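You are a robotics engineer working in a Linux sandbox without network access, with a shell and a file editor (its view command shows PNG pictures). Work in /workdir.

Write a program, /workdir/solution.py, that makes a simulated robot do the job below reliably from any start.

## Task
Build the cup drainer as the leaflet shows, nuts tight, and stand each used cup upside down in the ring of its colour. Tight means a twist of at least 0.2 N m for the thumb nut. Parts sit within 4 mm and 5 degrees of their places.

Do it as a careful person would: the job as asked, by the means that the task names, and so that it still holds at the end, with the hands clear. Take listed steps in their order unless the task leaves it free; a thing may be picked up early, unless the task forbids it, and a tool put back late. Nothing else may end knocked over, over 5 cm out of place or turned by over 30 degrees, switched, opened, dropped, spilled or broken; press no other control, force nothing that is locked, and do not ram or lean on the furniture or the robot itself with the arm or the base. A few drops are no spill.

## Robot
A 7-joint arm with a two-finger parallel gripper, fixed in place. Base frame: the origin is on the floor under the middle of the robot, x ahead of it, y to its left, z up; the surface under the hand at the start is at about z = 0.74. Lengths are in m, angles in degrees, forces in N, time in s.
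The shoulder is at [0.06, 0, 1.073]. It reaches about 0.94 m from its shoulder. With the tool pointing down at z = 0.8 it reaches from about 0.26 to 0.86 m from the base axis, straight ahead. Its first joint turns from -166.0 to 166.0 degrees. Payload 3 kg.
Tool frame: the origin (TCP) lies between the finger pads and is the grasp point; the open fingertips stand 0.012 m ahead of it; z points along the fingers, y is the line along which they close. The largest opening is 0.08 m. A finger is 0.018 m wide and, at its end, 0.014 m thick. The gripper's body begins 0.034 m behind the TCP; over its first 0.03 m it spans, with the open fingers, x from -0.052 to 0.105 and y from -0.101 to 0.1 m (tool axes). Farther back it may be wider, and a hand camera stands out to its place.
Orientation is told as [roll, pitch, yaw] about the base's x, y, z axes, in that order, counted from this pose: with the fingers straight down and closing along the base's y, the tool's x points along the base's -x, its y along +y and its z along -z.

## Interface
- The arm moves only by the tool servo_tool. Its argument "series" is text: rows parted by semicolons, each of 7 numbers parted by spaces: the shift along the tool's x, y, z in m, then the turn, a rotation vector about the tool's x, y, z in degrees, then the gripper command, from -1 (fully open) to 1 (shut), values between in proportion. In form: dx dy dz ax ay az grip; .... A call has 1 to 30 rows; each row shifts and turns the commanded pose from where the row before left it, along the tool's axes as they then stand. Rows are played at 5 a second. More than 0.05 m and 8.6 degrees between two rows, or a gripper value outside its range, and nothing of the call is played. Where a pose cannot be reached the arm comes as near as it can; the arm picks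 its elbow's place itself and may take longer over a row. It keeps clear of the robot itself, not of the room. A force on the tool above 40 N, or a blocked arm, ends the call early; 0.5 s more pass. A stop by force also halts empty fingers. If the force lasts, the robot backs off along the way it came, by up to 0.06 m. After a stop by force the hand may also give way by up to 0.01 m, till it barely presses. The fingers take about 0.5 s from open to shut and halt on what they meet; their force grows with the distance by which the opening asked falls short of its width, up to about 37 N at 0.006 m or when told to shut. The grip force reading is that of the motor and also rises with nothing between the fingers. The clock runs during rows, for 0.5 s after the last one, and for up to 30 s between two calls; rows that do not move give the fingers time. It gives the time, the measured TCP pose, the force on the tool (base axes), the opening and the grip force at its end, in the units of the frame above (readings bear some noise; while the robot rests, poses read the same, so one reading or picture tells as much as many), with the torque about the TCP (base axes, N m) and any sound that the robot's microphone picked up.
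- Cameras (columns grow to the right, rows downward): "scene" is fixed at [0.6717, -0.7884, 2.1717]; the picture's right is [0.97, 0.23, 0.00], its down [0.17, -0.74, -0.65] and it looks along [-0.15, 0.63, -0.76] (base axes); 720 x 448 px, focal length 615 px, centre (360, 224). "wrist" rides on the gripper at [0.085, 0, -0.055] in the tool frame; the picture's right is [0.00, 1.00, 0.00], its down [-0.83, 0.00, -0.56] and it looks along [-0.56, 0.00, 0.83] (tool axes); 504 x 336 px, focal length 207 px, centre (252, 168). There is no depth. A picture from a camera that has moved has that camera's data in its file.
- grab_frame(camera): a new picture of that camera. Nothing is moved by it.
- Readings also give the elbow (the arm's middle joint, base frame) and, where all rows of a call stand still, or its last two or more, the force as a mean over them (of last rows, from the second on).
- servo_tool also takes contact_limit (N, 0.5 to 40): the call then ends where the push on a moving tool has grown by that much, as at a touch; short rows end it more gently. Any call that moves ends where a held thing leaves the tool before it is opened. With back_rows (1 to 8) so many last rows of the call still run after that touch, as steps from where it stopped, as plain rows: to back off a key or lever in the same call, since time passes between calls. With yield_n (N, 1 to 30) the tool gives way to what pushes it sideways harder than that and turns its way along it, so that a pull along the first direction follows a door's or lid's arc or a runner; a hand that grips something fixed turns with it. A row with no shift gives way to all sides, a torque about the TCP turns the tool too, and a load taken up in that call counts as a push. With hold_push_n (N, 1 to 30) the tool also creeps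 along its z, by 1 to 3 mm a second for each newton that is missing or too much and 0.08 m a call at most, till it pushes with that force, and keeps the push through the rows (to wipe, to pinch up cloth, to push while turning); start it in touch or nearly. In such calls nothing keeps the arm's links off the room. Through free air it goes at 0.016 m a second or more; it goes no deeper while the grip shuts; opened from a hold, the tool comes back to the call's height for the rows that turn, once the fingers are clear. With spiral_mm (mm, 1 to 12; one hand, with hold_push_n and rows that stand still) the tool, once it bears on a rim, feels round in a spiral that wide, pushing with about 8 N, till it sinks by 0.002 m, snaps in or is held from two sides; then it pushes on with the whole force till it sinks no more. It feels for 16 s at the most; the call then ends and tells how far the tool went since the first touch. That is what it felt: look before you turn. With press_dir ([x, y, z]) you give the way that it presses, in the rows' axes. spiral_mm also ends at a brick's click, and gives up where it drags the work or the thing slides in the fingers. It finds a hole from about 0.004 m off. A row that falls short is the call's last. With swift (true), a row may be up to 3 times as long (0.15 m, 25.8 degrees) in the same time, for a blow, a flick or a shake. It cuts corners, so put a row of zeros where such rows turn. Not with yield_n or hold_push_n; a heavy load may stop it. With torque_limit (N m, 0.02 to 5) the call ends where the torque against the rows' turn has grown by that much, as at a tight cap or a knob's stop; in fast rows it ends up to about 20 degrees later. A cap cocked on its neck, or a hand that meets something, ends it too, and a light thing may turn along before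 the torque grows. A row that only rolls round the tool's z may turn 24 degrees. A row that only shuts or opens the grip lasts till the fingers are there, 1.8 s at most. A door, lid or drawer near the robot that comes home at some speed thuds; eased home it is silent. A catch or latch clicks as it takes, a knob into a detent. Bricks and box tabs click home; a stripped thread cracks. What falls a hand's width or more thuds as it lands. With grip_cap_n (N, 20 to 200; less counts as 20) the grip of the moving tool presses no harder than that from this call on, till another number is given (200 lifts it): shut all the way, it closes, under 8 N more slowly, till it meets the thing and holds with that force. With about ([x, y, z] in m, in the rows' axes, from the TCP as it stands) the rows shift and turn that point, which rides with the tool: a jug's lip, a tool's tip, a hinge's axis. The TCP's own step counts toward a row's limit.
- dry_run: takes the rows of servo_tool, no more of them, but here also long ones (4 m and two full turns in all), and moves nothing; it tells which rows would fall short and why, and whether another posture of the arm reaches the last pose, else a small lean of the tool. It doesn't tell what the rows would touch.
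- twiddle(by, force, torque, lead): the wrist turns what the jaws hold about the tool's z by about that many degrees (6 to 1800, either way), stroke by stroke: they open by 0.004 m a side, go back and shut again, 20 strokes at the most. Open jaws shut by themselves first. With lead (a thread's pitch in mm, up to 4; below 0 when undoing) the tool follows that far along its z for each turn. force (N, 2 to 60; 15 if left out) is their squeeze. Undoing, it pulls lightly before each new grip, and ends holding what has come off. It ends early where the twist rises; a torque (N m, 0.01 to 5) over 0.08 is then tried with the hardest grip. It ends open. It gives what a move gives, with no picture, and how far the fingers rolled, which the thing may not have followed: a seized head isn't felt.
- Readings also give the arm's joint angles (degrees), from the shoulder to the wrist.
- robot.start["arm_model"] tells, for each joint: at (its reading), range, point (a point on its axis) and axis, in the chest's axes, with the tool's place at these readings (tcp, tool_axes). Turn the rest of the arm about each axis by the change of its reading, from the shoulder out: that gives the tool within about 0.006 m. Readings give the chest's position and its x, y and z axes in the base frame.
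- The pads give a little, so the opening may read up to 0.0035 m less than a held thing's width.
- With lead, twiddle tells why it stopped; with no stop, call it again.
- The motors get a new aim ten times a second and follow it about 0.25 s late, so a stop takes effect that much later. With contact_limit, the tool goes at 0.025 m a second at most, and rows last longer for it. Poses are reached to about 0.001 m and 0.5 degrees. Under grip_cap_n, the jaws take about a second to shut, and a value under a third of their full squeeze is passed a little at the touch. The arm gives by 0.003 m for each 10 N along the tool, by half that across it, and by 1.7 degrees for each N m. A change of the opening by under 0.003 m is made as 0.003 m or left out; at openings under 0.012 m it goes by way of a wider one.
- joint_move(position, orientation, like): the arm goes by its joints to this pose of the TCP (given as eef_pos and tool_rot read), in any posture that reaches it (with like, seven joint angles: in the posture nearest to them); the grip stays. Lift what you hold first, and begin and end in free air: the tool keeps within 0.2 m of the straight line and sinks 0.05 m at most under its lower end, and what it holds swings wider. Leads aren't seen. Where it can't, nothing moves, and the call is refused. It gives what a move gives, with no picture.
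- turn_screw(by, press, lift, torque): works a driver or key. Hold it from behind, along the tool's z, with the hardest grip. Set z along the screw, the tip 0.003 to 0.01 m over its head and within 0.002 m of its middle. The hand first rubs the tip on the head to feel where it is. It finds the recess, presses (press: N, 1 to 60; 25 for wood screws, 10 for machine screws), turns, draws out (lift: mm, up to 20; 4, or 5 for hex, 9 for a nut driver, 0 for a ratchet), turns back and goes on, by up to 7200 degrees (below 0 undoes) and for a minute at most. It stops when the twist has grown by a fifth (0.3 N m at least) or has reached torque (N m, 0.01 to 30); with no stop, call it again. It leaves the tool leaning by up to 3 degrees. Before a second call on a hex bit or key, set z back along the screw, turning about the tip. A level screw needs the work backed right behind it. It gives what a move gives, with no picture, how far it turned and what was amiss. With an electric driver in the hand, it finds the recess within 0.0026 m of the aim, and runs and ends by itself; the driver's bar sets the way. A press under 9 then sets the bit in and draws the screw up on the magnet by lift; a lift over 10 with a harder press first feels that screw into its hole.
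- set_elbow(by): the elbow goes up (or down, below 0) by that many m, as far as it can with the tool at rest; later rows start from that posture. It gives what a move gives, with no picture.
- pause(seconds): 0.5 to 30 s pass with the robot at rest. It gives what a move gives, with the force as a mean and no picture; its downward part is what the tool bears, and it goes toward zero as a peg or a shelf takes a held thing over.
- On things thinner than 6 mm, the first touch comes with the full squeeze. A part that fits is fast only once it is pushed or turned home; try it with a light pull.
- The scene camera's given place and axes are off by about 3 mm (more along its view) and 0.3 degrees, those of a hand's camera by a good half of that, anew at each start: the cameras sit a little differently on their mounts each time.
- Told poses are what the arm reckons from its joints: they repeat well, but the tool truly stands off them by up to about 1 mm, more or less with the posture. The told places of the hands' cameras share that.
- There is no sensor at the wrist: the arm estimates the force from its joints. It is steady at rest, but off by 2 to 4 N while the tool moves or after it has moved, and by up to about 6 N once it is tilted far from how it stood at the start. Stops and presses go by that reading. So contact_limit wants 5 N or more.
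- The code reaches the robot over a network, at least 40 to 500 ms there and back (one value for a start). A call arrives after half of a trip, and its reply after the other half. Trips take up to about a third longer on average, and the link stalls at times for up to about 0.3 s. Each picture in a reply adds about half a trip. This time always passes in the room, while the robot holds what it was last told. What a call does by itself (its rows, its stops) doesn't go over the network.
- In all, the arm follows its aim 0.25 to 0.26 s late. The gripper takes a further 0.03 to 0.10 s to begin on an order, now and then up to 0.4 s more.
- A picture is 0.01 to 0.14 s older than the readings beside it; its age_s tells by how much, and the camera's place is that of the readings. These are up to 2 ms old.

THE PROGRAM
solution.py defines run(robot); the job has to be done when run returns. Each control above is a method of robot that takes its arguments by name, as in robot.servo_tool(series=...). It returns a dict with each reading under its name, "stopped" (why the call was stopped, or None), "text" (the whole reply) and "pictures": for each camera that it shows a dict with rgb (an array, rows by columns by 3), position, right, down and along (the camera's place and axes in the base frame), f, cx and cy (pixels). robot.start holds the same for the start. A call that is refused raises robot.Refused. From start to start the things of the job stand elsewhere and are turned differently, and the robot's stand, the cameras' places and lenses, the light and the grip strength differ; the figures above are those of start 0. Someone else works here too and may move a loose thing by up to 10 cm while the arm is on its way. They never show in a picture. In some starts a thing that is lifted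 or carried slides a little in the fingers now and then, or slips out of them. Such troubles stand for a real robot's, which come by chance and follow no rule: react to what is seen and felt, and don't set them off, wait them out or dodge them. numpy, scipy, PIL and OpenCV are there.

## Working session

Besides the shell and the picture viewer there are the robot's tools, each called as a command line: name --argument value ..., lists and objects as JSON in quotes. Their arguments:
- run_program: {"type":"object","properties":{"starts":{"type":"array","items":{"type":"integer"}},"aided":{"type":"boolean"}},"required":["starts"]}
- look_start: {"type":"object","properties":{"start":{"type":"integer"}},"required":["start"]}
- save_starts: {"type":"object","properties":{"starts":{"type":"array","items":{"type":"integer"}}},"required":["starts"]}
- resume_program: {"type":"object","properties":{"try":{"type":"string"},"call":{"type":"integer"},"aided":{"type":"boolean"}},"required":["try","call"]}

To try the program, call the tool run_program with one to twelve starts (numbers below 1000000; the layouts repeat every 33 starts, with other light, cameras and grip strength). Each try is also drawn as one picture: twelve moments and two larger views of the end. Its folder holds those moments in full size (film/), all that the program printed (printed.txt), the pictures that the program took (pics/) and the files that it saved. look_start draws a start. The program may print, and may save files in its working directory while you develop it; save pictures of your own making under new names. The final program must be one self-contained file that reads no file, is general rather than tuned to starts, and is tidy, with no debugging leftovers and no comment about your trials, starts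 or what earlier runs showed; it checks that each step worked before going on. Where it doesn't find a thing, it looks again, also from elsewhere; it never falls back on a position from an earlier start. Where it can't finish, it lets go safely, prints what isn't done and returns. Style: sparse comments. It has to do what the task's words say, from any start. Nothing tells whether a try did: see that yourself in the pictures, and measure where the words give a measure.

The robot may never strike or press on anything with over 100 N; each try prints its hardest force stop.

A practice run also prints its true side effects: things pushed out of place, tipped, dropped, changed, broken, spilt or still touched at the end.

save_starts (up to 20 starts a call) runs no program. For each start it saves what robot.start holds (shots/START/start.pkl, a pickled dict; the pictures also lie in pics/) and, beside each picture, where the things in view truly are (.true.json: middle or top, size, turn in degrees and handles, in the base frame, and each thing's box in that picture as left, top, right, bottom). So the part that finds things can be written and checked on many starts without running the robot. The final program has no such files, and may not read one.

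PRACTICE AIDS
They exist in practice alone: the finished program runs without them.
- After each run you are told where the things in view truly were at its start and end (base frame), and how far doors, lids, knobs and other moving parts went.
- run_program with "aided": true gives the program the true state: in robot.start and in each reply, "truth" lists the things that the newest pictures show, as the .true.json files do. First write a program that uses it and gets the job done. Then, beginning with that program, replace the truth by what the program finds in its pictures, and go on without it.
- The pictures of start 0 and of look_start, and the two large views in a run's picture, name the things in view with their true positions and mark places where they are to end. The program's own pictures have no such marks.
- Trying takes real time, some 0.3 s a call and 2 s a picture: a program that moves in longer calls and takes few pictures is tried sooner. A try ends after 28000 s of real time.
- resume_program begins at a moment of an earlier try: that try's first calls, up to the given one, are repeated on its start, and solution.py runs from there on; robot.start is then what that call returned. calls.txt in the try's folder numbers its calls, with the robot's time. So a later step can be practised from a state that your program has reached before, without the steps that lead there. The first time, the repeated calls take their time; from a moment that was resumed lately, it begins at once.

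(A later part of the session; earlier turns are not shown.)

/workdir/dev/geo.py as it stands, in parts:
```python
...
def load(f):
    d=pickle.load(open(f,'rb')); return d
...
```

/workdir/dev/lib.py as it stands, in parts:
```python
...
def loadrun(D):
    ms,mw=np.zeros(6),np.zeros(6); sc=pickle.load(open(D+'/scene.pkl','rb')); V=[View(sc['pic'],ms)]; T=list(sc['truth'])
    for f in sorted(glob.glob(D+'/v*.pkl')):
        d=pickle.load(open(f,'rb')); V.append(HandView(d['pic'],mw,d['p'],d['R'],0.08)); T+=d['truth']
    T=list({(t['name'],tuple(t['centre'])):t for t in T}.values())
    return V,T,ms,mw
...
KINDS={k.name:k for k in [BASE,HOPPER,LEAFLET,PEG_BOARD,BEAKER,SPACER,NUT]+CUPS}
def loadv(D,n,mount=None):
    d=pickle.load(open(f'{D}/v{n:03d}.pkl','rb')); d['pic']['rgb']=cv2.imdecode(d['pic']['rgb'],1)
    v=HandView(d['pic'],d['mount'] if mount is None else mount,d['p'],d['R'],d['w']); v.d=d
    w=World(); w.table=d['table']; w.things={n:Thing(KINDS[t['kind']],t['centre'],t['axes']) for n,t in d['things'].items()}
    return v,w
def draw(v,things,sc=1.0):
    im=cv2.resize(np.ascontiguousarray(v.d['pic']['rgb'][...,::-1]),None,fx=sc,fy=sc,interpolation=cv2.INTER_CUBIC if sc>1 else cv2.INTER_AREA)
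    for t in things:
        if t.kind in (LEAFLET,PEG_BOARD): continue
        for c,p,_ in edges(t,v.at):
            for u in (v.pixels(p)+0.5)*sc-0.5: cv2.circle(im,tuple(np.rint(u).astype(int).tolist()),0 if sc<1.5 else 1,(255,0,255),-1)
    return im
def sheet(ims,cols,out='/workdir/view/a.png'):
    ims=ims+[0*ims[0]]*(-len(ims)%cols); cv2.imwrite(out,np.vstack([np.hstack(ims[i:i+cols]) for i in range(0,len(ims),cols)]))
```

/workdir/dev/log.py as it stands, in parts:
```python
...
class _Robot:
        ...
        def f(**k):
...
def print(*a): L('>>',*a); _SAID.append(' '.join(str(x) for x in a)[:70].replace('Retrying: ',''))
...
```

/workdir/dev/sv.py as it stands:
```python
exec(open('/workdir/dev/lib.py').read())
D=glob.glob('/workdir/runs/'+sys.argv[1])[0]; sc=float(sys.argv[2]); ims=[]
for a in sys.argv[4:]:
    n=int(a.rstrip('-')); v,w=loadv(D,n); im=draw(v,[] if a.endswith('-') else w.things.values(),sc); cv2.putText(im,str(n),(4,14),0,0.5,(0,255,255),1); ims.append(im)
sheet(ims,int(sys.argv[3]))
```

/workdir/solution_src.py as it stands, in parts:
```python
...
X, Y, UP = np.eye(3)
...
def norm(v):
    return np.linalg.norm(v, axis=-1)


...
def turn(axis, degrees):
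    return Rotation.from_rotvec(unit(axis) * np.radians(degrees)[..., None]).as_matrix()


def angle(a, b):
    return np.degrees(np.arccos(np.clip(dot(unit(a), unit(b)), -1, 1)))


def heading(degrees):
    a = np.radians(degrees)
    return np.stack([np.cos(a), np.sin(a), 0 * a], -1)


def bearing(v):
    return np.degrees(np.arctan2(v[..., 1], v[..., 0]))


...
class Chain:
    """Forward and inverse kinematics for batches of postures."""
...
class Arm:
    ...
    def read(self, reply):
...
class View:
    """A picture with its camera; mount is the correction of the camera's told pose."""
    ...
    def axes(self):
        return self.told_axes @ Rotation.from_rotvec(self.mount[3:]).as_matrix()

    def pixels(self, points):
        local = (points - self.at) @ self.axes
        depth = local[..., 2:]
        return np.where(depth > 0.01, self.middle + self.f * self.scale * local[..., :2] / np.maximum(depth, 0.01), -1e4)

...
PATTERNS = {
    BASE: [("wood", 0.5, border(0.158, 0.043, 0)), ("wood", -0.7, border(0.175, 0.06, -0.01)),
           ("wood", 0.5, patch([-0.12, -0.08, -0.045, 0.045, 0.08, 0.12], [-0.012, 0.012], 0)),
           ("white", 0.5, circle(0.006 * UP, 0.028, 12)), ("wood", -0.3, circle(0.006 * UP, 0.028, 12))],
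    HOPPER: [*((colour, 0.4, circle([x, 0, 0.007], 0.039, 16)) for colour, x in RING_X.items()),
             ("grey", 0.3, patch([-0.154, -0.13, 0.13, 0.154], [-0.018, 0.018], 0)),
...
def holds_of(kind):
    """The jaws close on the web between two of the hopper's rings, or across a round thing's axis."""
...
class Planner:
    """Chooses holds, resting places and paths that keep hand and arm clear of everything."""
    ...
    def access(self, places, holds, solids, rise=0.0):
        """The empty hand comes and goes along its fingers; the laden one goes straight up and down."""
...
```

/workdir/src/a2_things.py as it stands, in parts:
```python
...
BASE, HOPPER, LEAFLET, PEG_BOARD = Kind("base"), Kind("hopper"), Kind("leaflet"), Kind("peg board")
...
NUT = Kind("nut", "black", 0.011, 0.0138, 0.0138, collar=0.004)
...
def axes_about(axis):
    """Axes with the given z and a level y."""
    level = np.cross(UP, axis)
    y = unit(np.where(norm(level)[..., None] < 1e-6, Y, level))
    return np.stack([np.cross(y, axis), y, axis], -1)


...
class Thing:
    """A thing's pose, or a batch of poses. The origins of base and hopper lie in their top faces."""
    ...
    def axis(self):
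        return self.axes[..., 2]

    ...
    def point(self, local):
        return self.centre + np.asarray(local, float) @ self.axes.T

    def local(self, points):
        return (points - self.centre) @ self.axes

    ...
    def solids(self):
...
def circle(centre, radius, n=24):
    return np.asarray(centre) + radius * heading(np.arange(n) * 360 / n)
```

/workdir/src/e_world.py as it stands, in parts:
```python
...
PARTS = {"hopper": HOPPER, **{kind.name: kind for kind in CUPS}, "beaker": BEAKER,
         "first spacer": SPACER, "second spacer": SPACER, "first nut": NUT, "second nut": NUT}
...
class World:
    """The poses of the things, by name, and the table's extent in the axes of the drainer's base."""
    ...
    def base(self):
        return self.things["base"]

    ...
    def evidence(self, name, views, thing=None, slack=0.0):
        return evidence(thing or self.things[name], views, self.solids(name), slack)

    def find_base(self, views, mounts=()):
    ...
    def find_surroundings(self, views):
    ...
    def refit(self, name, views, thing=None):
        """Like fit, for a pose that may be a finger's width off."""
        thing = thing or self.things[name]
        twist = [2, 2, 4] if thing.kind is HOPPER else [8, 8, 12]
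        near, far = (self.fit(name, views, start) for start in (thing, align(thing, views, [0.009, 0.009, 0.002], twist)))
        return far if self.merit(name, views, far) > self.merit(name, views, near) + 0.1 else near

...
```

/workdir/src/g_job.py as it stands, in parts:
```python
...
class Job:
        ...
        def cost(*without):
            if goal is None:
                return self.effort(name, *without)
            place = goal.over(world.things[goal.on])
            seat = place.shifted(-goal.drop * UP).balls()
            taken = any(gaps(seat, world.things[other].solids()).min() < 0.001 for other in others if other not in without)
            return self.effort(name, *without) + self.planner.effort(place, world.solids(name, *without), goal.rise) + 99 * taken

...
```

```bash
cd /workdir; sed -n '10,$p' runs/022_start3/log.txt | cut -c1-170
```

```text
[c17 v5 t20 cpu33] FETCH beaker 
[c17 v5 t20 cpu33] take [ 0.  0. 20.] lean-0.0 side0.0 yaw80 tilt-0 roll-0 cost0.1 q [ 38  52   0  82   0  47 -43]
  watch v6 0.85/1.0 a0.92 (0.1 -0.6 0.4) 
  watch v7 0.58/1.0 a0.80 (-0.0 -0.8 0.3) 
  hold v8 0.57/0.7 a0.77 [ 0.  -0.1 20.2] lean0.4 side-0.2 w 0.0552 43.3 (1.0 -0.9 0.4)
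[c30 v8 t64 cpu34] put base [0.    0.    0.035] tilt0
  hold v9 0.50/0.7 a0.77 [ 0.2 -0.  19.8] lean0.3 side-0.0 w 0.0552 43.0 (0.3 -0.5 0.4)
  sighted base [-0.3 -0.2 -0.3] -0.06
  lower True [0.4 0.3 1. ] yaw65 tilt0 roll0
  left v10 0.72/0.8 a0.68 off [0.3 0.5 0.1] (0.5 -1.1 -0.3)
[c42 v10 t76 cpu35] inspect
 inspected bea 0.85/1.6 a0.76(0.7 -0.8 -0.2);
[c49 v12 t86 cpu40] FETCH first spacer 
[c49 v12 t86 cpu42] take [ 0.   0.  27.5] lean-0.0 side0.0 yaw58 tilt-0 roll0 cost0.1 q [ 17  39   0 103   0  38 -41]
  watch v13 0.86/1.0 a0.93 (0.0 -1.0 1.1) 
  watch v14 0.92/1.0 a0.92 (-0.2 -0.9 0.7) 
  hold v15 0.93/0.7 a0.94 [-0.1  0.4 28.4] lean0.4 side-0.3 w 0.0198 43.3 (-0.5 -1.1 -0.4)
[c62 v15 t108 cpu43] put base [-0.142  0.     0.085] tilt0
  hold v16 0.93/0.7 a0.94 [-0.2  0.2 28.4] lean0.3 side-0.2 w 0.0198 43.1 (0.2 -1.2 0.1)
  sighted base [ 0.1 -0.6 -0.2] 0.00
  lower True [-0.   0.2  0.4] yaw95 tilt0 roll0
  left v17 0.52/0.9 a0.90 off [ 0.  0. -0.] (0.2 -0.4 0.3)
[c75 v17 t125 cpu46] FETCH second spacer 
[c75 v17 t125 cpu47] take [ 0.   0.  27.5] lean-0.0 side0.0 yaw128 tilt-0 roll-0 cost0.2 q [  19   21    0  137    0   22 -109]
  watch v18 0.72/1.0 a0.90 (0.2 -0.3 0.8) 
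  watch v19 0.79/1.0 a0.92 (0.3 -0.3 0.6) 
  hold v20 0.88/0.7 a0.92 [-0.3  0.3 27.9] lean0.6 side0.0 w 0.0189 42.6 (0.8 -0.4 -0.1)
[c89 v20 t144 cpu48] put base [0.142 0.    0.085] tilt0
  hold v21 0.88/0.7 a0.93 [ 0.   0.2 27.8] lean0.2 side-0.1 w 0.0189 43.2 (0.2 -0.6 -0.3) 0/1
  sighted base [-0.6  0.2 -0.3] 0.03
  lower True [ 0.  -0.5  0. ] yaw25 tilt0 roll-0
  left v22 0.63/0.9 a0.94 off [ 0.5 -0.1  0. ] (0.7 -0.7 0.2)
[c102 v22 t162 cpu48] inspect
 inspected bea 0.85/1.6 a0.77(1.0 -0.5 -0.2); fir 0.44/1.3 a0.90(-0.0 0.1 0.3); sec 0.31/1.3 a0.89(1.2 -1.1 0.2);
[c109 v24 t171 cpu51] FETCH hopper 
[c109 v24 t171 cpu51] take [ 0. 41.  1.] lean-0.0 side0.0 yaw46 tilt-0 roll0 cost0.4 q [ 37  21   0 144   0  15  -9]
  watch v25 0.93/1.0 a0.88 (0.5 -0.1 0.1) y-0.1 
  watch v26 0.81/0.5 a0.78 (0.5 -0.1 0.2) y-0.1 
  hold v27 0.82/0.6 a0.83 [ 0.2 41.3  0.9] lean-0.2 side0.1 w 0.0195 42.3 (0.1 -0.7 0.2) y-0.2
[c122 v27 t187 cpu52] put base [0.    0.    0.117] tilt0
  STOP servo_tool stopped in row 3: the held thing left the tool; the commanded pose is now the measured one
>> Retrying: stopped in row 3: the held thing left the tool; the commanded pose is now the measured one
[c127 v28 t192 cpu52] SEARCH hopper
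 find hopper True 0.96/3.0 a0.91 (0.3 0.0 0.0) y0.1
>> Retrying: the hopper is not in the fingers
[c138 v31 t203 cpu55] FETCH hopper 
[c138 v31 t203 cpu55] take [ 0. 41.  1.] lean-0.0 side0.0 yaw46 tilt-0 roll0 cost0.8 q [ 36  21   0 144   0  15 -10]
  watch v32 0.93/1.0 a0.89 (0.1 -0.0 0.2) y0.0 
  watch v33 0.81/0.5 a0.82 (-0.1 -0.0 0.2) y0.0 
  hold v34 0.82/0.6 a0.84 [ 0.4 41.2  1. ] lean-0.3 side0.1 w 0.0195 43.0 (-0.6 -0.3 0.4) y0.0
[c152 v34 t222 cpu56] put base [0.    0.    0.117] tilt0
  hold v35 0.82/0.6 a0.84 [ 0.4 41.2  1. ] lean-0.3 side0.1 w 0.0195 42.9 (-0.4 -0.4 -0.2) y-0.1
  sighted base [-0.3 -0.2 -0.3] 0.03
  lower True [ 0.4 -0.4  0.6] yaw45 tilt-0 roll-0
  left v36 0.93/1.0 a0.90 off [ 0.7 -0.4  0.5] (-0.1 -0.9 0.2) y-0.1
[c164 v36 t237 cpu56] inspect
 inspected bea 0.00/0.0 a0.00(1.0 -0.5 -0.2); fir 0.00/0.0 a0.00(-0.0 0.1 0.3); sec 0.00/0.0 a0.00(1.2 -1.1 0.2); hop 0.96/1.7 a0.89(-0.1 -0.8 0.4) y-0.0;
[c171 v38 t246 cpu59] FETCH first nut 
[c171 v38 t246 cpu60] take [0. 0. 5.] lean-0.0 side0.0 yaw60 tilt0 roll0 cost0.2 q [ 14  34   0 125   0  21 -46]
  watch v39 0.91/1.0 a0.85 (0.6 -1.1 0.8) 
  watch v40 0.63/1.0 a0.71 (0.6 -1.1 0.3) 
  hold v41 0.89/0.6 a0.87 [-0.9  0.3  5.2] lean1.3 side0.1 w 0.0276 43.0 (0.5 -0.4 -0.5) 1/0
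[c184 v41 t263 cpu60] put hopper [-0.142  0.     0.016] tilt0
  hold v42 0.48/0.6 a0.68 [-1.1  0.4  5.4] lean0.9 side0.1 w 0.0276 43.0 (0.3 -0.4 -0.3) 0/1
  sighted hopper [ 0.7 -0.4 -0.2] -0.02
  STOP servo_tool stopped in row 5: it sank and bears again, or is held from two sides; the commanded pose is now the measured one
  spiral 276.6 [0.3824, 0.4955, 0.8994]
  TEXT servo_tool the tool went since the first touch: [-0.0011, 0.0001, -0.007]
  lower True [-1.1  0.5  0.5] yaw145 tilt-0 roll0
  left v43 0.76/1.0 a0.87 off [-0.7  0.5  0.1] (1.6 -0.2 -0.3)
[c197 v43 t282 cpu61] tighten first nut
  twiddle 720.0 5 [0.3812, 0.496, 0.8984] [0.0, 0.7, -45.7] [-0.03, 0.28, 0.03]
  TEXT servo_tool out of reach, approached as far as the arm can: row 10 (row 10: joint 7 at its end (1 is at the shoulder); short by 0.0 m and 7.0 degrees)
  twiddle 720.0 6 [0.381, 0.4963, 0.8977] [0.2, -0.3, 74.4] [-0.14, 0.15, -0.01]
  twiddle 720.0 5 [0.3809, 0.4966, 0.8996] [0.1, 0.0, -45.2] [-0.27, 0.1, 0.03]
  TEXT servo_tool out of reach, approached as far as the arm can: row 10 (row 10: joint 2, 7 at its end (1 is at the shoulder); short by 0.001 m and 7.0 degrees)
  STOP twiddle the twist at the wrist rose to the torque asked for
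  twiddle 318.0 6 [0.3815, 0.4963, 0.9014] [0.3, -0.1, -6.2] [-0.04, 0.45, 0.02]
  STOP servo_tool stopped in row 7: the torque grew by the amount asked; the commanded pose is now the measured one
 tightened [0.3815 0.4956 0.8866] (1.5 -0.4 0.6)
[c218 v44 t509 cpu62] FETCH second nut 
[c218 v44 t509 cpu62] take [0. 0. 9.] lean20.0 side0.0 yaw172 tilt20 roll0 cost2.2 q [  21   50    2   86   10   61 -155]
  watch v45 0.61/1.0 a0.86 (0.8 -0.8 0.1) 
  watch v46 0.73/1.0 a0.79 (0.8 -1.0 0.3) 
  hold v47 0.48/0.6 a0.60 [0.6 0.3 9.1] lean15.6 side-0.0 w 0.0273 42.7 (0.8 -1.2 -0.7) 4/0
[c232 v47 t527 cpu63] put hopper [0.142 0.    0.016] tilt0
  hold v48 0.26/0.6 a0.54 [0.3 0.8 9.2] lean14.2 side0.1 w 0.0273 42.8 (-0.2 -1.2 -1.1) 2/5
  sighted hopper [ 0.5 -1.6 -0.4] 0.01
  STOP servo_tool stopped in row 5: it sank and bears again, or is held from two sides; the commanded pose is now the measured one
  spiral 539.3 [0.584, 0.2937, 0.9021]
  TEXT servo_tool the tool went since the first touch: [-0.0011, 0.0009, -0.0087]
  lower True [-0.8  1.1 -0.5] yaw145 tilt15 roll0
  left v49 0.72/1.0 a0.90 off [-0.4  1.4  0.2] (1.3 -1.5 -0.2)
[c246 v49 t545 cpu64] tighten second nut
  twiddle 720.0 5 [0.582, 0.295, 0.8982] [0.1, 0.0, -45.5] [-0.07, 0.23, -0.07]
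  TEXT servo_tool out of reach, approached as far as the arm can: row 13 (row 13: joint 7 at its end (1 is at the shoulder); short by 0.0 m and 4.0 degrees)
  TEXT servo_tool out of reach, approached as far as the arm can: row 1 (row 1: joint 7 at its end (1 is at the shoulder); short by 0.0 m and 7.0 degrees)
  twiddle 720.0 6 [0.5816, 0.2952, 0.8978] [0.0, -0.3, 47.5] [-0.07, 0.1, 0.03]
  twiddle 720.0 5 [0.5817, 0.295, 0.8981] [0.0, 0.5, -45.1] [0.02, 0.05, -0.1]
  TEXT servo_tool out of reach, approached as far as the arm can: row 14 (row 14: joint 7 at its end (1 is at the shoulder); short by 0.0 m and 7.0 degrees)
  STOP twiddle the twist at the wrist rose to the torque asked for
  twiddle 21.0 2 [0.581, 0.2957, 0.8991] [0.0, -0.2, 14.9] [0.12, 0.13, 0.01]
  STOP servo_tool stopped in row 8: the torque grew by the amount asked; the commanded pose is now the measured one
 tightened [0.5817 0.2951 0.8867] (0.7 -0.9 0.7)
[c268 v50 t744 cpu64] inspect
 inspected bea 0.00/0.0 a0.00(1.0 -0.5 -0.2); fir 0.00/0.0 a0.00(1.0 0.1 0.3); sec 0.00/0.0 a0.00(1.2 -0.1 0.2); hop 0.96/1.7 a0.88(0.2 -0.8 0.4) y-0.1; fir 0.95/1.0 a0.8
[c279 v52 t761 cpu66] FETCH teal cup 
[c279 v52 t761 cpu68] take [12.5  0.  21.7] lean30.0 side0.0 yaw170 tilt30 roll0 cost2.2 q [  49   62    5   60   23   74 -128]
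  watch v53 0.75/1.0 a0.71 (0.4 0.3 0.4) 
  watch v54 0.73/1.0 a0.59 (0.6 0.0 0.5) 
  hold v55 0.86/0.7 a0.74 [13.6  0.3 22.9] lean30.5 side0.1 w 0.0603 11.1 (1.3 -0.0 -0.2)
[c293 v55 t780 cpu69] put base [ 0.3   -0.12   0.008] tilt81
  hold v56 0.91/0.7 a0.90 [14.   0.2 22.3] lean30.2 side-0.2 w 0.0603 11.3 (1.5 -0.8 0.9) 81/80
  lower True [0.5 0.6 1.9] yaw160 tilt-51 roll-0
  left v57 0.76/1.0 a0.85 off [-1.2 -1.9  3.2] (1.2 -0.4 1.5) 83/83
[c307 v57 t798 cpu70] FETCH teal cup 
[c307 v57 t798 cpu72] take [19.2  0.  16.1] lean-130.0 side0.0 yaw-19 tilt-47 roll-0 cost2.0 q [ 2 58  2 74 14 92 17]
  watch v58 0.87/1.0 a0.85 (0.7 -0.1 2.6) 84/83 
  watch v59 0.84/1.0 a0.55 (0.7 -0.1 3.0) 84/83 
  hold v60 0.86/0.8 a0.48 [18.8  0.2 17.4] lean-132.5 side-0.3 w 0.0462 18.3 (0.1 0.3 1.3) 87/84
[c321 v60 t818 cpu74] put base [ 0.3  -0.12  0.02] tilt180
  hold v61 0.65/0.8 a0.42 [18.6  0.2 17.2] lean-133.5 side-0.6 w 0.0462 18.1 (0.6 -1.6 -0.6) 179/178
  lower True [0.2 0.3 2.4] yaw140 tilt46 roll-0
  left v62 0.87/0.9 a0.46 off [-0.2  0.3  0.1] (1.2 -0.2 -1.9) 180/177
[c335 v62 t837 cpu74] FETCH teal cup 
[c335 v62 t837 cpu75] take [ 0.  0. 25.] lean-180.0 side0.0 yaw60 tilt0 roll-0 cost0.1 q [ 10  28   0 125   0  27 -50]
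  watch v63 0.73/1.0 a0.47 (0.4 0.4 -0.9) 180/177 
  watch v64 0.77/1.0 a0.50 (0.1 -0.6 -0.1) 180/177 
  hold v65 0.75/0.8 a0.58 [-0.1 -0.8 24.1] lean179.4 side-2.5 w 0.0471 17.7 (1.2 -0.4 -0.5) 177/177
[c349 v65 t854 cpu75] put hopper [0.   0.   0.04] tilt180
  hold v66 0.67/0.8 a0.65 [-0.5 -0.4 24.3] lean179.2 side-3.7 w 0.0468 17.2 (0.2 0.5 -0.2) 179/179
  sighted hopper [ 0.5 -0.4 -0.2] 0.01
  hold v67 0.76/0.5 a0.72 [-2.  -0.2 24.8] lean178.7 side-3.5 w 0.0468 17.6 (-1.0 2.0 -0.9) 180/180
  lower True [ 0.3  0.  -0.6] yaw115 tilt-3 roll-3
  left v68 0.77/0.6 a0.70 off [ 0.6 -1.  -0.2] (0.1 -0.2 0.0) 180/180
[c364 v68 t870 cpu76] FETCH green cup 
[c364 v68 t870 cpu78] take [16.1  0.  24.2] lean40.0 side0.0 yaw-100 tilt40 roll0 cost1.6 q [  74   36   -1  107   -4   77 -184]
  watch v69 0.80/1.0 a0.78 (0.6 0.1 0.0) 
  watch v70 0.76/1.0 a0.67 (0.7 0.3 -0.2) 
  hold v71 0.73/0.8 a0.48 [17.2 -1.1 25.4] lean43.4 side0.4 w 0.0633 19.8 (-0.7 0.1 -1.9) 3/0
[c378 v71 t889 cpu80] put base [ 0.3   -0.12   0.008] tilt81
  hold v72 0.88/0.8 a0.56 [17.  -0.9 25.7] lean44.3 side0.3 w 0.063 19.8 (-1.9 -0.6 -0.7) 81/77
  lower True [ 0.3 -0.2 -0.1] yaw-21 tilt-37 roll0
  left v73 0.71/1.0 a0.79 off [2.8 4.1 2.4] (-0.8 0.7 0.7) 78/78
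[c394 v73 t915 cpu83] FETCH green cup 
[c394 v73 t915 cpu85] take [19.2  0.  16.1] lean-130.0 side0.0 yaw167 tilt-52 roll-6 cost3.7 q [  37   34  -19  128 -122   32  -21]
  watch v74 0.88/1.0 a0.69 (-0.4 0.4 3.1) 79/78 
  watch v75 0.81/1.0 a0.21 (-0.3 0.5 3.6) 79/78 
  hold v76 0.91/0.8 a0.53 [18.   0.7 17.7] lean-132.1 side0.5 w 0.0468 18.9 (0.3 -1.3 0.9) 81/78
[c409 v76 t936 cpu87] put base [ 0.3  -0.12  0.02] tilt180
  hold v77 0.69/0.8 a0.42 [17.8  0.3 17.7] lean-134.3 side0.7 w 0.0468 19.0 (0.5 -1.5 -0.5) 178/177
  lower True [ 0.9 -0.1  1.9] yaw141 tilt46 roll1
  left v78 0.77/0.9 a0.49 off [-0.4  0.2  0.1] (-1.0 -1.2 -1.9) 180/177
[c423 v78 t955 cpu88] FETCH green cup 
[c423 v78 t955 cpu88] take [ 0.  0. 25.] lean-180.0 side0.0 yaw60 tilt-0 roll-0 cost0.1 q [ 10  28   0 125   0  27 -50]
  watch v79 0.76/1.0 a0.48 (-0.8 -0.6 -0.5) 180/177 
  watch v80 0.80/1.0 a0.49 (-0.4 -0.9 -0.1) 180/177 
  hold v81 0.72/0.9 a0.38 [ 0.7  0.1 24.5] lean177.8 side-0.8 w 0.0465 19.2 (-0.3 -1.1 -0.3) 178/176
[c437 v81 t972 cpu89] put hopper [0.082 0.    0.04 ] tilt180
  hold v82 0.76/0.9 a0.69 [ 0.   0.3 25.8] lean178.3 side-0.1 w 0.0465 14.2 (0.4 -0.3 0.4) 179/179
  sighted hopper [-0.2 -0.6  0.1] -0.01
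  hold v83 0.68/0.5 a0.60 [-1.   0.4 26.2] lean177.3 side0.1 w 0.0465 14.1 (-0.2 0.7 -0.5) 179/180
  lower True [ 0.2  0.4 -0.5] yaw95 tilt-2 roll0
  left v84 0.73/0.6 a0.68 off [-0.  -0.1 -0.1] (0.7 -0.8 0.4) 180/180
[c452 v84 t989 cpu90] FETCH orange cup 
[c452 v84 t989 cpu92] take [16.1  0.  24.2] lean40.0 side0.0 yaw-98 tilt40 roll0 cost2.0 q [  69   56   -1   71   -8   93 -191]
  watch v85 0.72/1.0 a0.69 (0.5 1.2 0.4) 
  watch v86 0.73/1.0 a0.60 (0.4 1.0 -0.0) 
  hold v87 0.53/0.8 a0.48 [16.9 -1.8 25.4] lean41.6 side0.4 w 0.0621 14.1 (-1.6 1.5 0.1) 2/0
[c466 v87 t1009 cpu94] put base [ 0.3   -0.12   0.008] tilt81
  hold v88 0.58/0.8 a0.52 [17.  -1.7 26.2] lean41.6 side0.3 w 0.0621 14.3 (-2.1 -1.9 0.7) 81/79
  lower True [-0.2 -0.3  2.5] yaw-20 tilt-39 roll-0
  left v89 0.67/1.0 a0.60 off [-0.3 -0.9  0.1] (-0.9 0.7 -1.6) 81/78
[c482 v89 t1035 cpu98] FETCH orange cup 
[c482 v89 t1035 cpu100] take [19.2  0.  16.1] lean-130.0 side0.0 yaw159 tilt-49 roll0 cost2.9 q [  31   33  -15  129 -130   30  -12]
  watch v90 0.82/1.0 a0.56 (-0.5 -0.7 1.2) 80/78 
  watch v91 0.69/1.0 a0.27 (-0.5 -0.6 1.6) 80/78 
  hold v92 0.81/0.8 a0.51 [21.   0.2 16.4] lean-128.4 side-0.6 w 0.0456 13.2 (0.2 -1.5 2.1) 78/79
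[c496 v92 t1054 cpu102] put base [ 0.3  -0.12  0.02] tilt180
  hold v93 0.61/0.8 a0.39 [20.8  0.6 16.7] lean-130.1 side-0.5 w 0.0456 12.8 (0.1 -2.6 -0.2) 178/178
  lower True [0.1 0.5 1.6] yaw139 tilt50 roll-1
  left v94 0.71/0.8 a0.60 off [-4.3  5.2 -1.7] (-4.9 2.8 -3.7) 173/176
[c510 v94 t1074 cpu103] FETCH orange cup 
[c510 v94 t1074 cpu103] take [ 0.  0. 25.] lean-180.0 side0.0 yaw153 tilt-7 roll0 cost0.4 q [  14   26   -3  130  -10   18 -132]
  watch v95 0.76/1.0 a0.62 (-0.7 -0.0 -3.0) 174/176 
  watch v96 0.77/1.0 a0.44 (0.7 -1.0 -0.5) 174/176 
  hold v97 0.72/0.9 a0.53 [-0.5  0.9 25.5] lean179.1 side1.1 w 0.0459 10.6 (-0.4 -1.6 -0.8) 175/177
[c524 v97 t1090 cpu104] put hopper [-0.082  0.     0.04 ] tilt180
  hold v98 0.74/0.9 a0.47 [-6.4  0.2 31.2] lean-166.9 side-1.6 w 0.045 6.7 (6.3 -0.6 -1.1) 166/178
  sighted hopper [-0.7  0.4 -0.2] 0.10
>> Retrying: the orange cup has slid in the fingers
  hold v99 0.66/0.8 a0.51 [-5.6  0.6 31.8] lean-170.9 side-2.4 w 0.045 5.9 (5.5 -0.2 -1.7) 169/178
[c533 v99 t1104 cpu105] put hopper [-0.082  0.     0.04 ] tilt180
  hold v100 0.45/0.8 a0.57 [-5.5  0.6 33. ] lean-173.6 side-2.0 w 0.045 6.2 (-4.6 0.7 -1.9) 177/168
  sighted hopper [ 1.  -0.3 -0.2] 0.05
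  hold v101 0.36/0.5 a0.59 [-6.   0.7 33.6] lean-176.9 side-1.3 w 0.045 6.5 (-5.4 0.9 -1.9) 177/171
  lower True [0.2 0.9 2.4] yaw164 tilt7 roll-2
  left v102 0.49/0.6 a0.40 off [ 0.5  0.2 -0.1] (0.7 -1.9 0.1) 180/179
[c550 v102 t1124 cpu105] inspect
 inspected bea 0.00/0.0 a0.00(1.0 -0.5 -0.2); fir 0.00/0.0 a0.00(1.0 0.1 0.3); sec 0.00/0.0 a0.00(1.2 -0.1 0.2); hop 0.86/1.0 a0.77(-0.0 -0.8 0.4) y-0.1; fir 0.95/1.0 a0.
>> The drainer is built and the cups stand in their rings.
end 1136.8 cpu 106.745166111
```

```bash
cd /workdir; for s in 1 2; do n=$(grep -n "no free path" runs/022_start$s/log.txt | head -1 | cut -d: -f1); sed -n "$((n-9)),$((n+1))p" runs/022_start$s/log.txt | cut -c1-170; echo; done; grep -n "FETCH\|>>\|SEARCH\|find.*nut" runs/022_start6/log.txt | head -24 | cut -c1-150; echo;  grep -n "FETCH\|>>\|SEARCH\|find.*spac\|inspected\|left" runs/022_start8/log.txt | head -24 | cut -c1-150
```

```text
  twiddle 0.0 3 [0.2385, 0.6383, 0.8991] [-0.2, 0.3, -82.3] [-0.04, 0.17, 0.05]
  TEXT servo_tool out of reach, approached as far as the arm can: row 1 (row 1: joint 7 at its end (1 is at the shoulder); short by 0.0 m and 7.0 degrees)
  TEXT servo_tool out of reach, approached as far as the arm can: row 1 (row 1: joint 7 at its end (1 is at the shoulder); short by 0.0 m and 7.0 degrees)
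  STOP twiddle the arm has no room for the strokes
  twiddle 0.0 3 [0.2385, 0.6383, 0.8991] [-0.2, 0.3, -82.3] [-0.04, 0.16, 0.05]
  TEXT servo_tool out of reach, approached as far as the arm can: row 1 (row 1: joint 7 at its end (1 is at the shoulder); short by 0.002 m and 7.0 degrees)
  TEXT servo_tool out of reach, approached as far as the arm can: row 1 (row 1: joint 7 at its end (1 is at the shoulder); short by 0.002 m and 7.0 degrees)
>> Retrying: the hand fell short of its aim
[c277 v49 t731 cpu64] tighten first nut
>> Retrying: there is no free path
[c278 v49 t732 cpu64] tighten first nut

  twiddle 0.0 3 [0.3086, 0.4915, 0.8996] [-0.3, -0.5, -101.6] [-0.3, 0.23, 0.24]
  TEXT servo_tool out of reach, approached as far as the arm can: row 1 (row 1: joint 2, 7 at its end (1 is at the shoulder); short by 0.0 m and 7.0 degrees)
  TEXT servo_tool out of reach, approached as far as the arm can: row 1 (row 1: joint 2, 7 at its end (1 is at the shoulder); short by 0.0 m and 7.0 degrees)
  STOP twiddle the arm has no room for the strokes
  twiddle 0.0 3 [0.3086, 0.4914, 0.8995] [-0.1, -0.4, -101.7] [-0.25, 0.29, 0.13]
  TEXT servo_tool out of reach, approached as far as the arm can: row 1 (row 1: joint 2, 7 at its end (1 is at the shoulder); short by 0.002 m and 7.0 degrees)
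  TEXT servo_tool out of reach, approached as far as the arm can: row 1 (row 1: joint 2, 7 at its end (1 is at the shoulder); short by 0.001 m and 7.0 degrees)
>> Retrying: the hand fell short of its aim
[c204 v40 t459 cpu58] tighten first nut
>> Retrying: there is no free path
[c205 v40 t460 cpu58] tighten first nut

8: find first nut True 0.91/5.0 a0.93 (-0.3 1.5 0.1)
9: find second nut True 0.80/5.0 a0.78 (-0.7 0.4 0.1)
10:[c18 v5 t22 cpu33] FETCH beaker 
22:[c54 v12 t100 cpu41] FETCH second spacer 
32:[c82 v17 t143 cpu46] FETCH first spacer 
44:[c116 v24 t190 cpu52] FETCH second nut BLOCKER
47:[c125 v26 t208 cpu56] SEARCH second nut
48: find second nut True 0.84/3.0 a0.84 (-1.3 0.1 1.7)
49:>> Retrying: not where it was: second nut
50:[c137 v29 t223 cpu58] FETCH second nut BLOCKER
53:[c146 v31 t239 cpu62] SEARCH second nut
54: find second nut True 0.81/3.0 a0.82 (-0.9 0.4 -1.5)
55:>> Retrying: not where it was: second nut
56:[c158 v34 t254 cpu63] FETCH second nut BLOCKER
59:[c167 v36 t271 cpu68] SEARCH second nut
60: find second nut True 0.83/3.0 a0.80 (-0.9 0.4 -1.4)
61:>> Retrying: not where it was: second nut
62:[c179 v39 t285 cpu69] FETCH second nut BLOCKER
65:[c188 v41 t302 cpu74] SEARCH second nut
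66: find second nut True 0.84/3.0 a0.82 (-1.0 0.5 -1.1)
67:>> Retrying: not where it was: second nut
68:[c200 v44 t316 cpu75] FETCH second nut BLOCKER
71:[c209 v46 t333 cpu80] SEARCH second nut
72: find second nut True 0.84/3.0 a0.83 (-1.1 0.5 -1.4)

6: find first spacer True 0.71/5.9 a0.73 (0.1 -0.2 -0.1)
7: find second spacer True 0.56/4.0 a0.73 (1.2 -0.8 0.7)
10:[c17 v5 t20 cpu33] FETCH beaker 
19:  left v10 0.73/0.8 a0.61 off [-0.3 -0.4  0.1] (-0.2 0.1 -0.5)
21: inspected bea 0.84/1.6 a0.71(0.2 0.6 -0.5);
22:[c53 v12 t90 cpu39] FETCH first spacer 
31:  left v17 0.71/0.8 a0.78 off [-5.1 -2.5  2.4] (-5.8 -2.9 2.7) 13/0
32:[c80 v17 t128 cpu43] FETCH first spacer 
34:[c87 v18 t145 cpu49] SEARCH first spacer
35: find first spacer False  
36: find first spacer False  
37: find first spacer False  
38:>> Retrying: the first spacer was not found
39:[c126 v29 t192 cpu61] SEARCH first spacer
40: find first spacer False  
41: find first spacer False  
42:>> Retrying: the first spacer was not found
43:[c157 v37 t238 cpu72] SEARCH first spacer
44: find first spacer False  
45: find first spacer False  
46:>> Retrying: the first spacer was not found
47:[c188 v45 t286 cpu82] SEARCH first spacer
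48: find first spacer False  
49: find first spacer False  
```

```bash
cd /workdir; sed -n 44,53p runs/022_start6/log.txt | cut -c1-170; grep -n "FETCH\|put \|left\|>>" runs/022_start6/log.txt | sed -n '22,60p' | awk '!/not where/' | cut -c1-130 | head -30; sed -n 22,34p runs/022_start8/log.txt | cut -c1-170; python - <<'E'
exec(open('/workdir/dev/lib.py').read())
ims=[]
for D,n in (('022_start6',25),('022_start6',26),('022_start8',17),('022_start8',19)):
    v,w=loadv('/workdir/runs/'+D,n); ims.append(draw(v,[t for k,t in w.things.items() if 'nut' in k or 'spacer' in k],1.5))
sheet(ims,2)
E
```

```text
[c116 v24 t190 cpu52] FETCH second nut BLOCKER
[c116 v24 t190 cpu55] take [0. 0. 5.] lean-0.0 side0.0 yaw60 tilt0 roll-0 cost2.2 q [ 67  45   0 101   0  33   7]
  watch v25 0.81/1.0 a0.64 (-0.8 0.5 -0.0) 
[c125 v26 t208 cpu56] SEARCH second nut
 find second nut True 0.84/3.0 a0.84 (-1.3 0.1 1.7)
>> Retrying: not where it was: second nut
[c137 v29 t223 cpu58] FETCH second nut BLOCKER
[c137 v29 t223 cpu61] take [0. 0. 5.] lean-0.0 side0.0 yaw60 tilt0 roll0 cost2.1 q [ 67  45   0 102   0  33   7]
  watch v30 0.80/1.0 a0.66 (-1.2 0.2 0.2) 
[c146 v31 t239 cpu62] SEARCH second nut
80:[c242 v54 t380 cpu87] FETCH second nut BLOCKER
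86:[c263 v59 t412 cpu93] FETCH second nut BLOCKER
92:[c284 v64 t443 cpu100] FETCH second nut BLOCKER
98:[c305 v69 t477 cpu106] FETCH second nut BLOCKER
104:[c326 v74 t508 cpu112] FETCH second nut BLOCKER
110:[c347 v79 t538 cpu117] FETCH second nut BLOCKER
116:[c368 v84 t569 cpu123] FETCH second nut BLOCKER
122:[c389 v89 t600 cpu129] FETCH second nut BLOCKER
128:[c410 v94 t630 cpu135] FETCH second nut BLOCKER
134:[c433 v99 t664 cpu140] FETCH second nut BLOCKER
140:[c454 v104 t696 cpu148] FETCH teal cup BLOCKER
145:[c468 v107 t718 cpu153] put base [ 0.32 -0.14  0.02] tilt0
148:  left v109 0.77/1.0 a0.55 off [-2.2 -2.5  0.5] (-1.6 -0.0 -1.5) 0/5
149:[c482 v109 t740 cpu155] FETCH second nut BLOCKER
155:[c504 v114 t773 cpu159] FETCH second nut BLOCKER
161:[c525 v119 t802 cpu163] FETCH second nut BLOCKER
167:[c546 v124 t832 cpu167] FETCH second nut BLOCKER
173:[c567 v129 t862 cpu172] FETCH second nut BLOCKER
179:[c588 v134 t891 cpu175] FETCH second nut BLOCKER
185:[c610 v139 t922 cpu179] FETCH second nut BLOCKER
191:[c631 v144 t951 cpu182] FETCH second nut BLOCKER
[c53 v12 t90 cpu39] FETCH first spacer 
[c53 v12 t90 cpu40] take [ 0.   0.  27.5] lean-0.0 side0.0 yaw49 tilt0 roll-0 cost0.5 q [ 59  14   0 151   0  15  10]
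  watch v13 0.70/1.0 a0.82 (-0.2 -0.0 -0.5) 
  watch v14 0.54/0.9 a0.80 (-0.2 0.1 -0.7) 
  hold v15 0.81/0.7 a0.93 [-1.5  0.  28.9] lean1.0 side-0.3 w 0.0201 42.1 (0.9 0.2 -2.1) 1/0
[c66 v15 t110 cpu41] put base [-0.142  0.     0.085] tilt0
  hold v16 0.85/0.7 a0.90 [-2.3  0.3 29.3] lean2.0 side-0.6 w 0.0201 41.9 (-2.1 -0.8 -2.1) 1/1
  sighted base [-0.2  0.3 -0.2] 0.00
  lower True [-1.7 -0.4 18.6] yaw-155 tilt2 roll0
  left v17 0.71/0.8 a0.78 off [-5.1 -2.5  2.4] (-5.8 -2.9 2.7) 13/0
[c80 v17 t128 cpu43] FETCH first spacer 
[c80 v17 t128 cpu49] take [-7.7  0.  30.1] lean-20.0 side0.0 yaw29 tilt-33 roll-1 cost3.9 q [ 69  38   3 100  23  68  30]
[c87 v18 t145 cpu49] SEARCH first spacer
```

View /workdir/view/a.png

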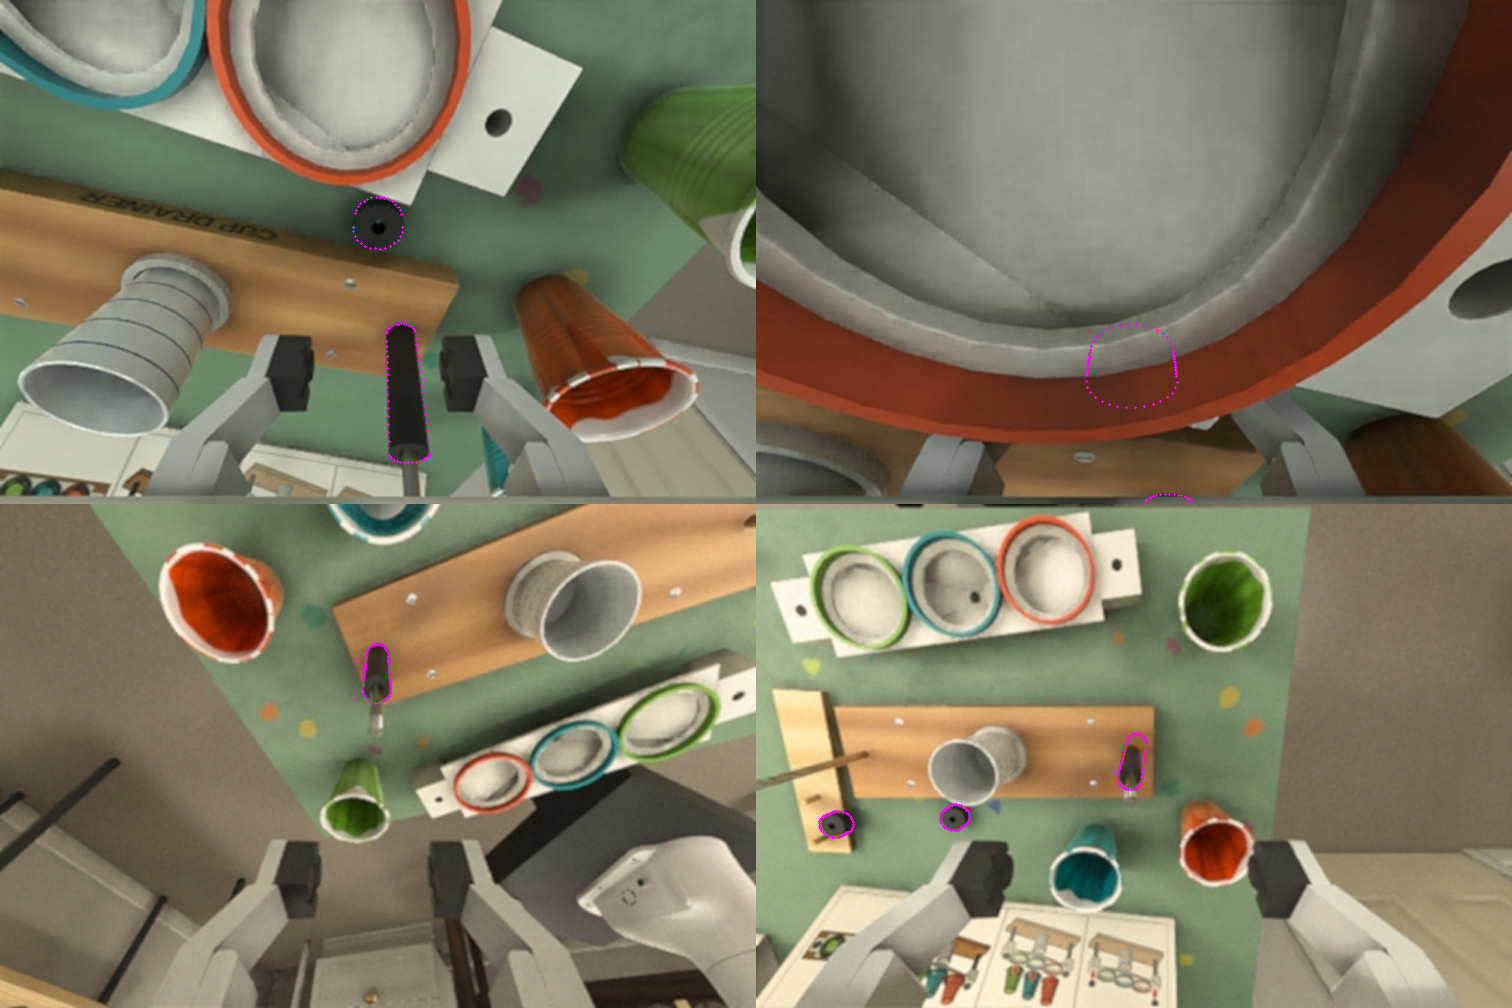

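```bash
cd /workdir; grep -n -m1 -B4 "out of the hand" runs/022_start6/log.txt | cut -c1-150; cat > dev/t15.py <<'E'
exec(open('/workdir/dev/lib.py').read())
D='/workdir/runs/022_start6'; n=max(int(f[-7:-4]) for f in glob.glob(D+'/v*.pkl'))
ch=Chain(pickle.load(open('/workdir/shots/6/start.pkl','rb')))
for n in (6,n):
    v,w=loadv(D,n); pl=Planner(ch,w); t=w.things['first nut']; print(n,t.centre,t.axis,w.base.local(t.centre),[(k,w.base.local(x.centre).round(3)) for k,x in w.things.items() if 'leaf' in k or 'peg' in k])
    H=holds_of(NUT)
    for wo in [(),('first leaflet','second leaflet'),tuple(w.things)]:
        a=pl.access(t[None],H,w.solids('first nut',*wo))[0]; i=np.argmin(a.cost+H.costs); print(wo[:2],a.cost[i],H.poses.centre[i],angle(a.R[i][:,2],-UP),bearing(-a.R[i][:,0]),a.q[i].round(),np.isfinite(a.cost).sum())
E
python dev/t15.py; python dev/sv.py 022_start6 1.2 2 5 $(ls runs/022_start6/v*.pkl | tail -3 | head -1 | sed 's/.*v0*\([0-9]*\).pkl/\1/')
```

```text
238- tightened [0.5452 0.473  0.8864] (-0.8 1.0 0.4)
239-[c771 v169 t1386 cpu202] FETCH first nut 
240-[c771 v169 t1386 cpu202] SEARCH first nut
241- find first nut True 0.87/3.0 a0.95 (-0.6 1.5 0.6) 8/0
242:>> Retrying: the first nut is out of the hand's reach
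6 [0.7757 0.5185 0.7491] [-0. -0.  1.] [ 0.2731  0.1946 -0.0108] [('peg board', array([ 0.225,  0.036, -0.02 ])), ('first leaflet', array([-0.037,  0.218, -0.02 ])), ('second leaflet', array([ 0.549,  0.245, -0.02 ]))]
() inf [0. 0. 0.] 179.99988540334746 179.99828730326055 [0. 0. 0. 0. 0. 0. 0.] 0
('first leaflet', 'second leaflet') inf [0. 0. 0.] 179.99988540334746 179.99828730326055 [0. 0. 0. 0. 0. 0. 0.] 0
('base', 'peg board') 2.7118305792326445 [0.    0.    0.009] 40.00000000093885 -150.00171269657906 [  38.   83.   -5.   44.   -5.   13. -166.] 1
273 [0.7757 0.5186 0.7499] [-0. -0.  1.] [ 0.273   0.1947 -0.0101] [('peg board', array([ 0.225,  0.036, -0.02 ])), ('first leaflet', array([-0.037,  0.218, -0.02 ])), ('second leaflet', array([ 0.549,  0.245, -0.02 ]))]
() inf [0. 0. 0.] 179.9998854065279 179.9910343139815 [0. 0. 0. 0. 0. 0. 0.] 0
('first leaflet', 'second leaflet') inf [0. 0. 0.] 179.9998854065279 179.9910343139815 [0. 0. 0. 0. 0. 0. 0.] 0
('base', 'peg board') 2.7012589627776804 [0.    0.    0.009] 40.000000000973145 -150.0089656862061 [  38.   83.   -5.   44.   -5.   13. -166.] 1
```

View /workdir/view/a.png

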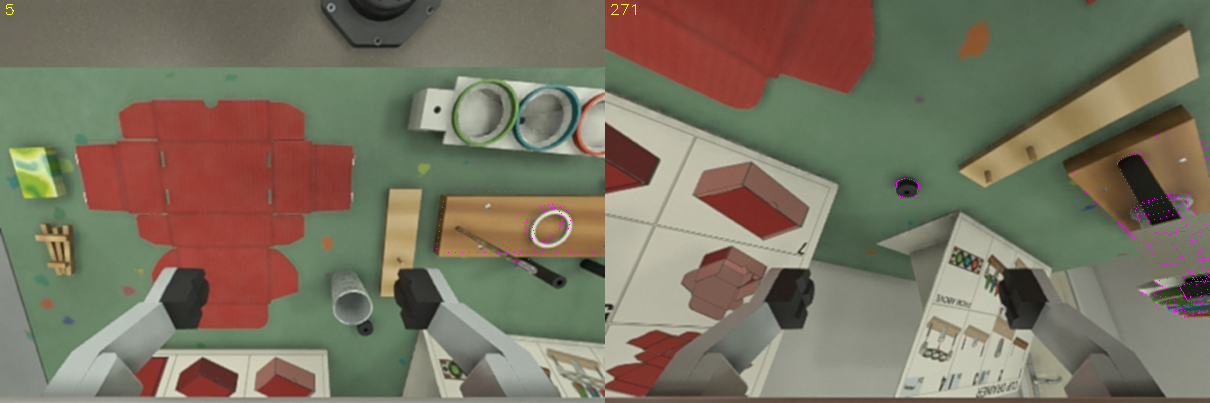

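```bash
cd /workdir; cat > dev/mkworlds.py <<'E'
exec(open('/workdir/dev/lib.py').read())
W={}
for s in range(33):
    DD=[d for d in glob.glob(f'/workdir/runs/015_start{s}') if s!=14] or ([ '/workdir/runs/014_start0'] if s==0 else [])
    P=pickle.load(open(f'/workdir/shots/{s}/start.pkl','rb')); w=World()
    T=json.load(open(f'/workdir/shots/{s}/pics/000_scene.true.json')); T=T if isinstance(T,list) else T['things']
    if DD:
        V,T2,ms,mw=loadrun(DD[0]); w.find_base(V,(mw,ms)); w.find_surroundings(V); T=list({(t['name'],tuple(t['centre'])):t for t in T+T2}.values())
    else:
        v=View(P['pictures']['scene'],np.zeros(6)); v.__class__=HandView; V=[v]; w.find_base(V); w.find_surroundings(V)
    w.table=np.array([[-0.315,-0.235],[0.885,0.565]])
    for n,k in PARTS.items():
        c=[t for t in T if k.name in t['name']]
        if len(c)<(2 if 'second' in n else 1): print(s,'no',n); continue
        t=c[-1 if 'second' in n else 0]; ax=turn(UP,t['yaw']) if k is HOPPER else np.eye(3)
        th=Thing(k,np.array(t['centre'])+UP*(0.017 if k is HOPPER else k.collar/2),ax)
        if t.get('tilt') and k is not HOPPER:
            o=[Thing(k,np.array(t['centre']),axes_about(turn(heading(a),float(t['tilt']))@UP)) for a in np.arange(0,360,10.)]
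            th=max(o,key=lambda x:evidence(x,V,[],0.002)[0]); th=w.refit(n,V,th)
        w.things[n]=th
    W[s]={'table':w.table,'mailer':w.mailer,'things':{n:{'kind':t.kind.name,'centre':t.centre,'axes':t.axes} for n,t in w.things.items()}}
pickle.dump(W,open('/workdir/dev/worlds.pkl','wb'))
E
time python dev/mkworlds.py; cat >> dev/lib.py <<'E'
def layout(s):
    d=pickle.load(open('/workdir/dev/worlds.pkl','rb'))[s]; w=World(); w.table=d['table']; w.mailer=d['mailer']
    w.things={n:Thing(KINDS[t['kind']],t['centre'],t['axes']) for n,t in d['things'].items()}
    return w,Chain(pickle.load(open(f'/workdir/shots/{s}/start.pkl','rb')))
E
cat > dev/t16.py <<'E'
exec(open('/workdir/dev/lib.py').read())
for s in (map(int,sys.argv[1:]) if sys.argv[1:] else range(33)):
    w,ch=layout(s); pl=Planner(ch,w); out=[]
    for n in PARTS:
        if n not in w.things: continue
        t=w.things[n]; r=norm(t.centre[:2]-[0.06,0]); a=pl.access(t[None],holds_of(t.kind),w.solids(*PARTS))[0]; c=a.cost+holds_of(t.kind).costs
        if c.min()>3 or r>0.84: i=np.argmin(c); out.append(f"{n} r{r:.3f} c{c.min():.1f} n{np.isfinite(c).sum()} t{angle(a.R[i][:,2],-UP):.0f} q4={a.q[i][3]:.0f}"+(f' tilt{t.tilt:.0f}' if t.tilt>1 else ''))
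    if out: print(s,'; '.join(out),flush=True)
E
python dev/t16.py; python -c "
import pickle; print(pickle.load(open('/workdir/shots/6/start.pkl','rb'))['arm_model']['range'])"
```

```text
3 first nut r0.641 c3.7 n12 t10 q4=96
5 beaker r0.878 c1.9 n8 t30 q4=41; second nut r0.647 c3.2 n12 t0 q4=103
6 teal cup r0.856 c1.2 n10 t20 q4=45; first nut r0.883 cinf n0 t180 q4=0
8 first nut r0.559 c3.3 n12 t0 q4=123
10 second nut r0.807 c3.5 n4 t20 q4=70
16 second nut r0.652 c4.4 n3 t19 q4=99 tilt19
17 teal cup r0.873 c2.4 n8 t30 q4=42
19 beaker r0.876 c1.7 n8 t30 q4=44
20 teal cup r0.854 c1.1 n10 t20 q4=47; first nut r0.784 c3.7 n12 t0 q4=52
22 first nut r0.843 c6.5 n1 t40 q4=44
26 teal cup r0.899 c5.2 n6 t40 q4=41; second spacer r0.890 cinf n0 t133 q4=0 tilt47; first nut r0.785 cinf n0 t180 q4=0; second nut r0.710 c3.2 n12 t0 q4=85
27 teal cup r0.840 c0.8 n5 t20 q4=56
29 second nut r0.616 c3.2 n12 t0 q4=111
31 beaker r0.874 c1.5 n8 t30 q4=46
32 teal cup r0.858 c1.4 n4 t20 q4=43
[[-164.0, 164.0], [-99.0, 99.0], [-164.0, 164.0], [6.0, 174.0], [-164.0, 164.0], [-33.0, 179.0], [-209.0, 119.0]]
real	0m57.705s
user	0m57.611s
sys	0m2.617s
```

```bash
cd /workdir; python - <<'E'
exec(open('/workdir/dev/lib.py').read())
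w,ch=layout(26)
for k,t in w.things.items(): print(k,w.base.local(t.centre).round(3),(t.axis@w.base.axes).round(2),round(float(bearing(t.axes[:,0]@w.base.axes))))
print(w.base.local(np.array([0.06,0,0.76])))
V,T,ms,mw=loadrun('/workdir/runs/015_start26'); ims=[]
c=(w.things['second spacer'].centre+w.things['first nut'].centre)/2
for v in V[1:]:
    v.d={'pic':{'rgb':np.clip(v.rgb,0,255).astype(np.uint8)}}; u=v.pixels(c)
    if 60<u[0]<444 and 30<u[1]<300:
        im=draw(v,[w.things[k] for k in ('second spacer','first nut')],1.0)
        for k in ('first leaflet','second leaflet'):
            for q in v.pixels(w.things[k].point(PATTERNS[LEAFLET][0][2])): cv2.circle(im,tuple(np.rint(q).astype(int).tolist()),1,(255,0,0),-1)
        ims.append(im)
sheet(ims[:4],2)
E
```

```text
base [0. 0. 0.] [ 0. -0.  1.] 0
peg board [ 0.224  0.036 -0.02 ] [-0.  0.  1.] 90
first leaflet [ 0.067  0.17  -0.02 ] [-0.  0.  1.] -1
second leaflet [ 0.552  0.246 -0.02 ] [-0.  0.  1.] 0
hopper [-0.022 -0.161  0.022] [-0.  0.  1.] 3
orange cup [-0.245  0.028  0.02 ] [-0.  0.  1.] 45
teal cup [-0.257  0.267  0.02 ] [-0.  0.  1.] 45
green cup [-0.263 -0.147  0.02 ] [-0.  0.  1.] 45
beaker [ 0.192 -0.133  0.015] [-0.  0.  1.] 45
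first spacer [-0.069  0.089  0.017] [-0.  0.  1.] 45
second spacer [0.245 0.161 0.013] [0.01 0.73 0.68] 99
first nut [ 0.117  0.104 -0.011] [-0.  0.  1.] 45
second nut [ 0.232 -0.041 -0.001] [-0.  0.  1.] 45
[-0.1676 -0.6276  0.    ]
```

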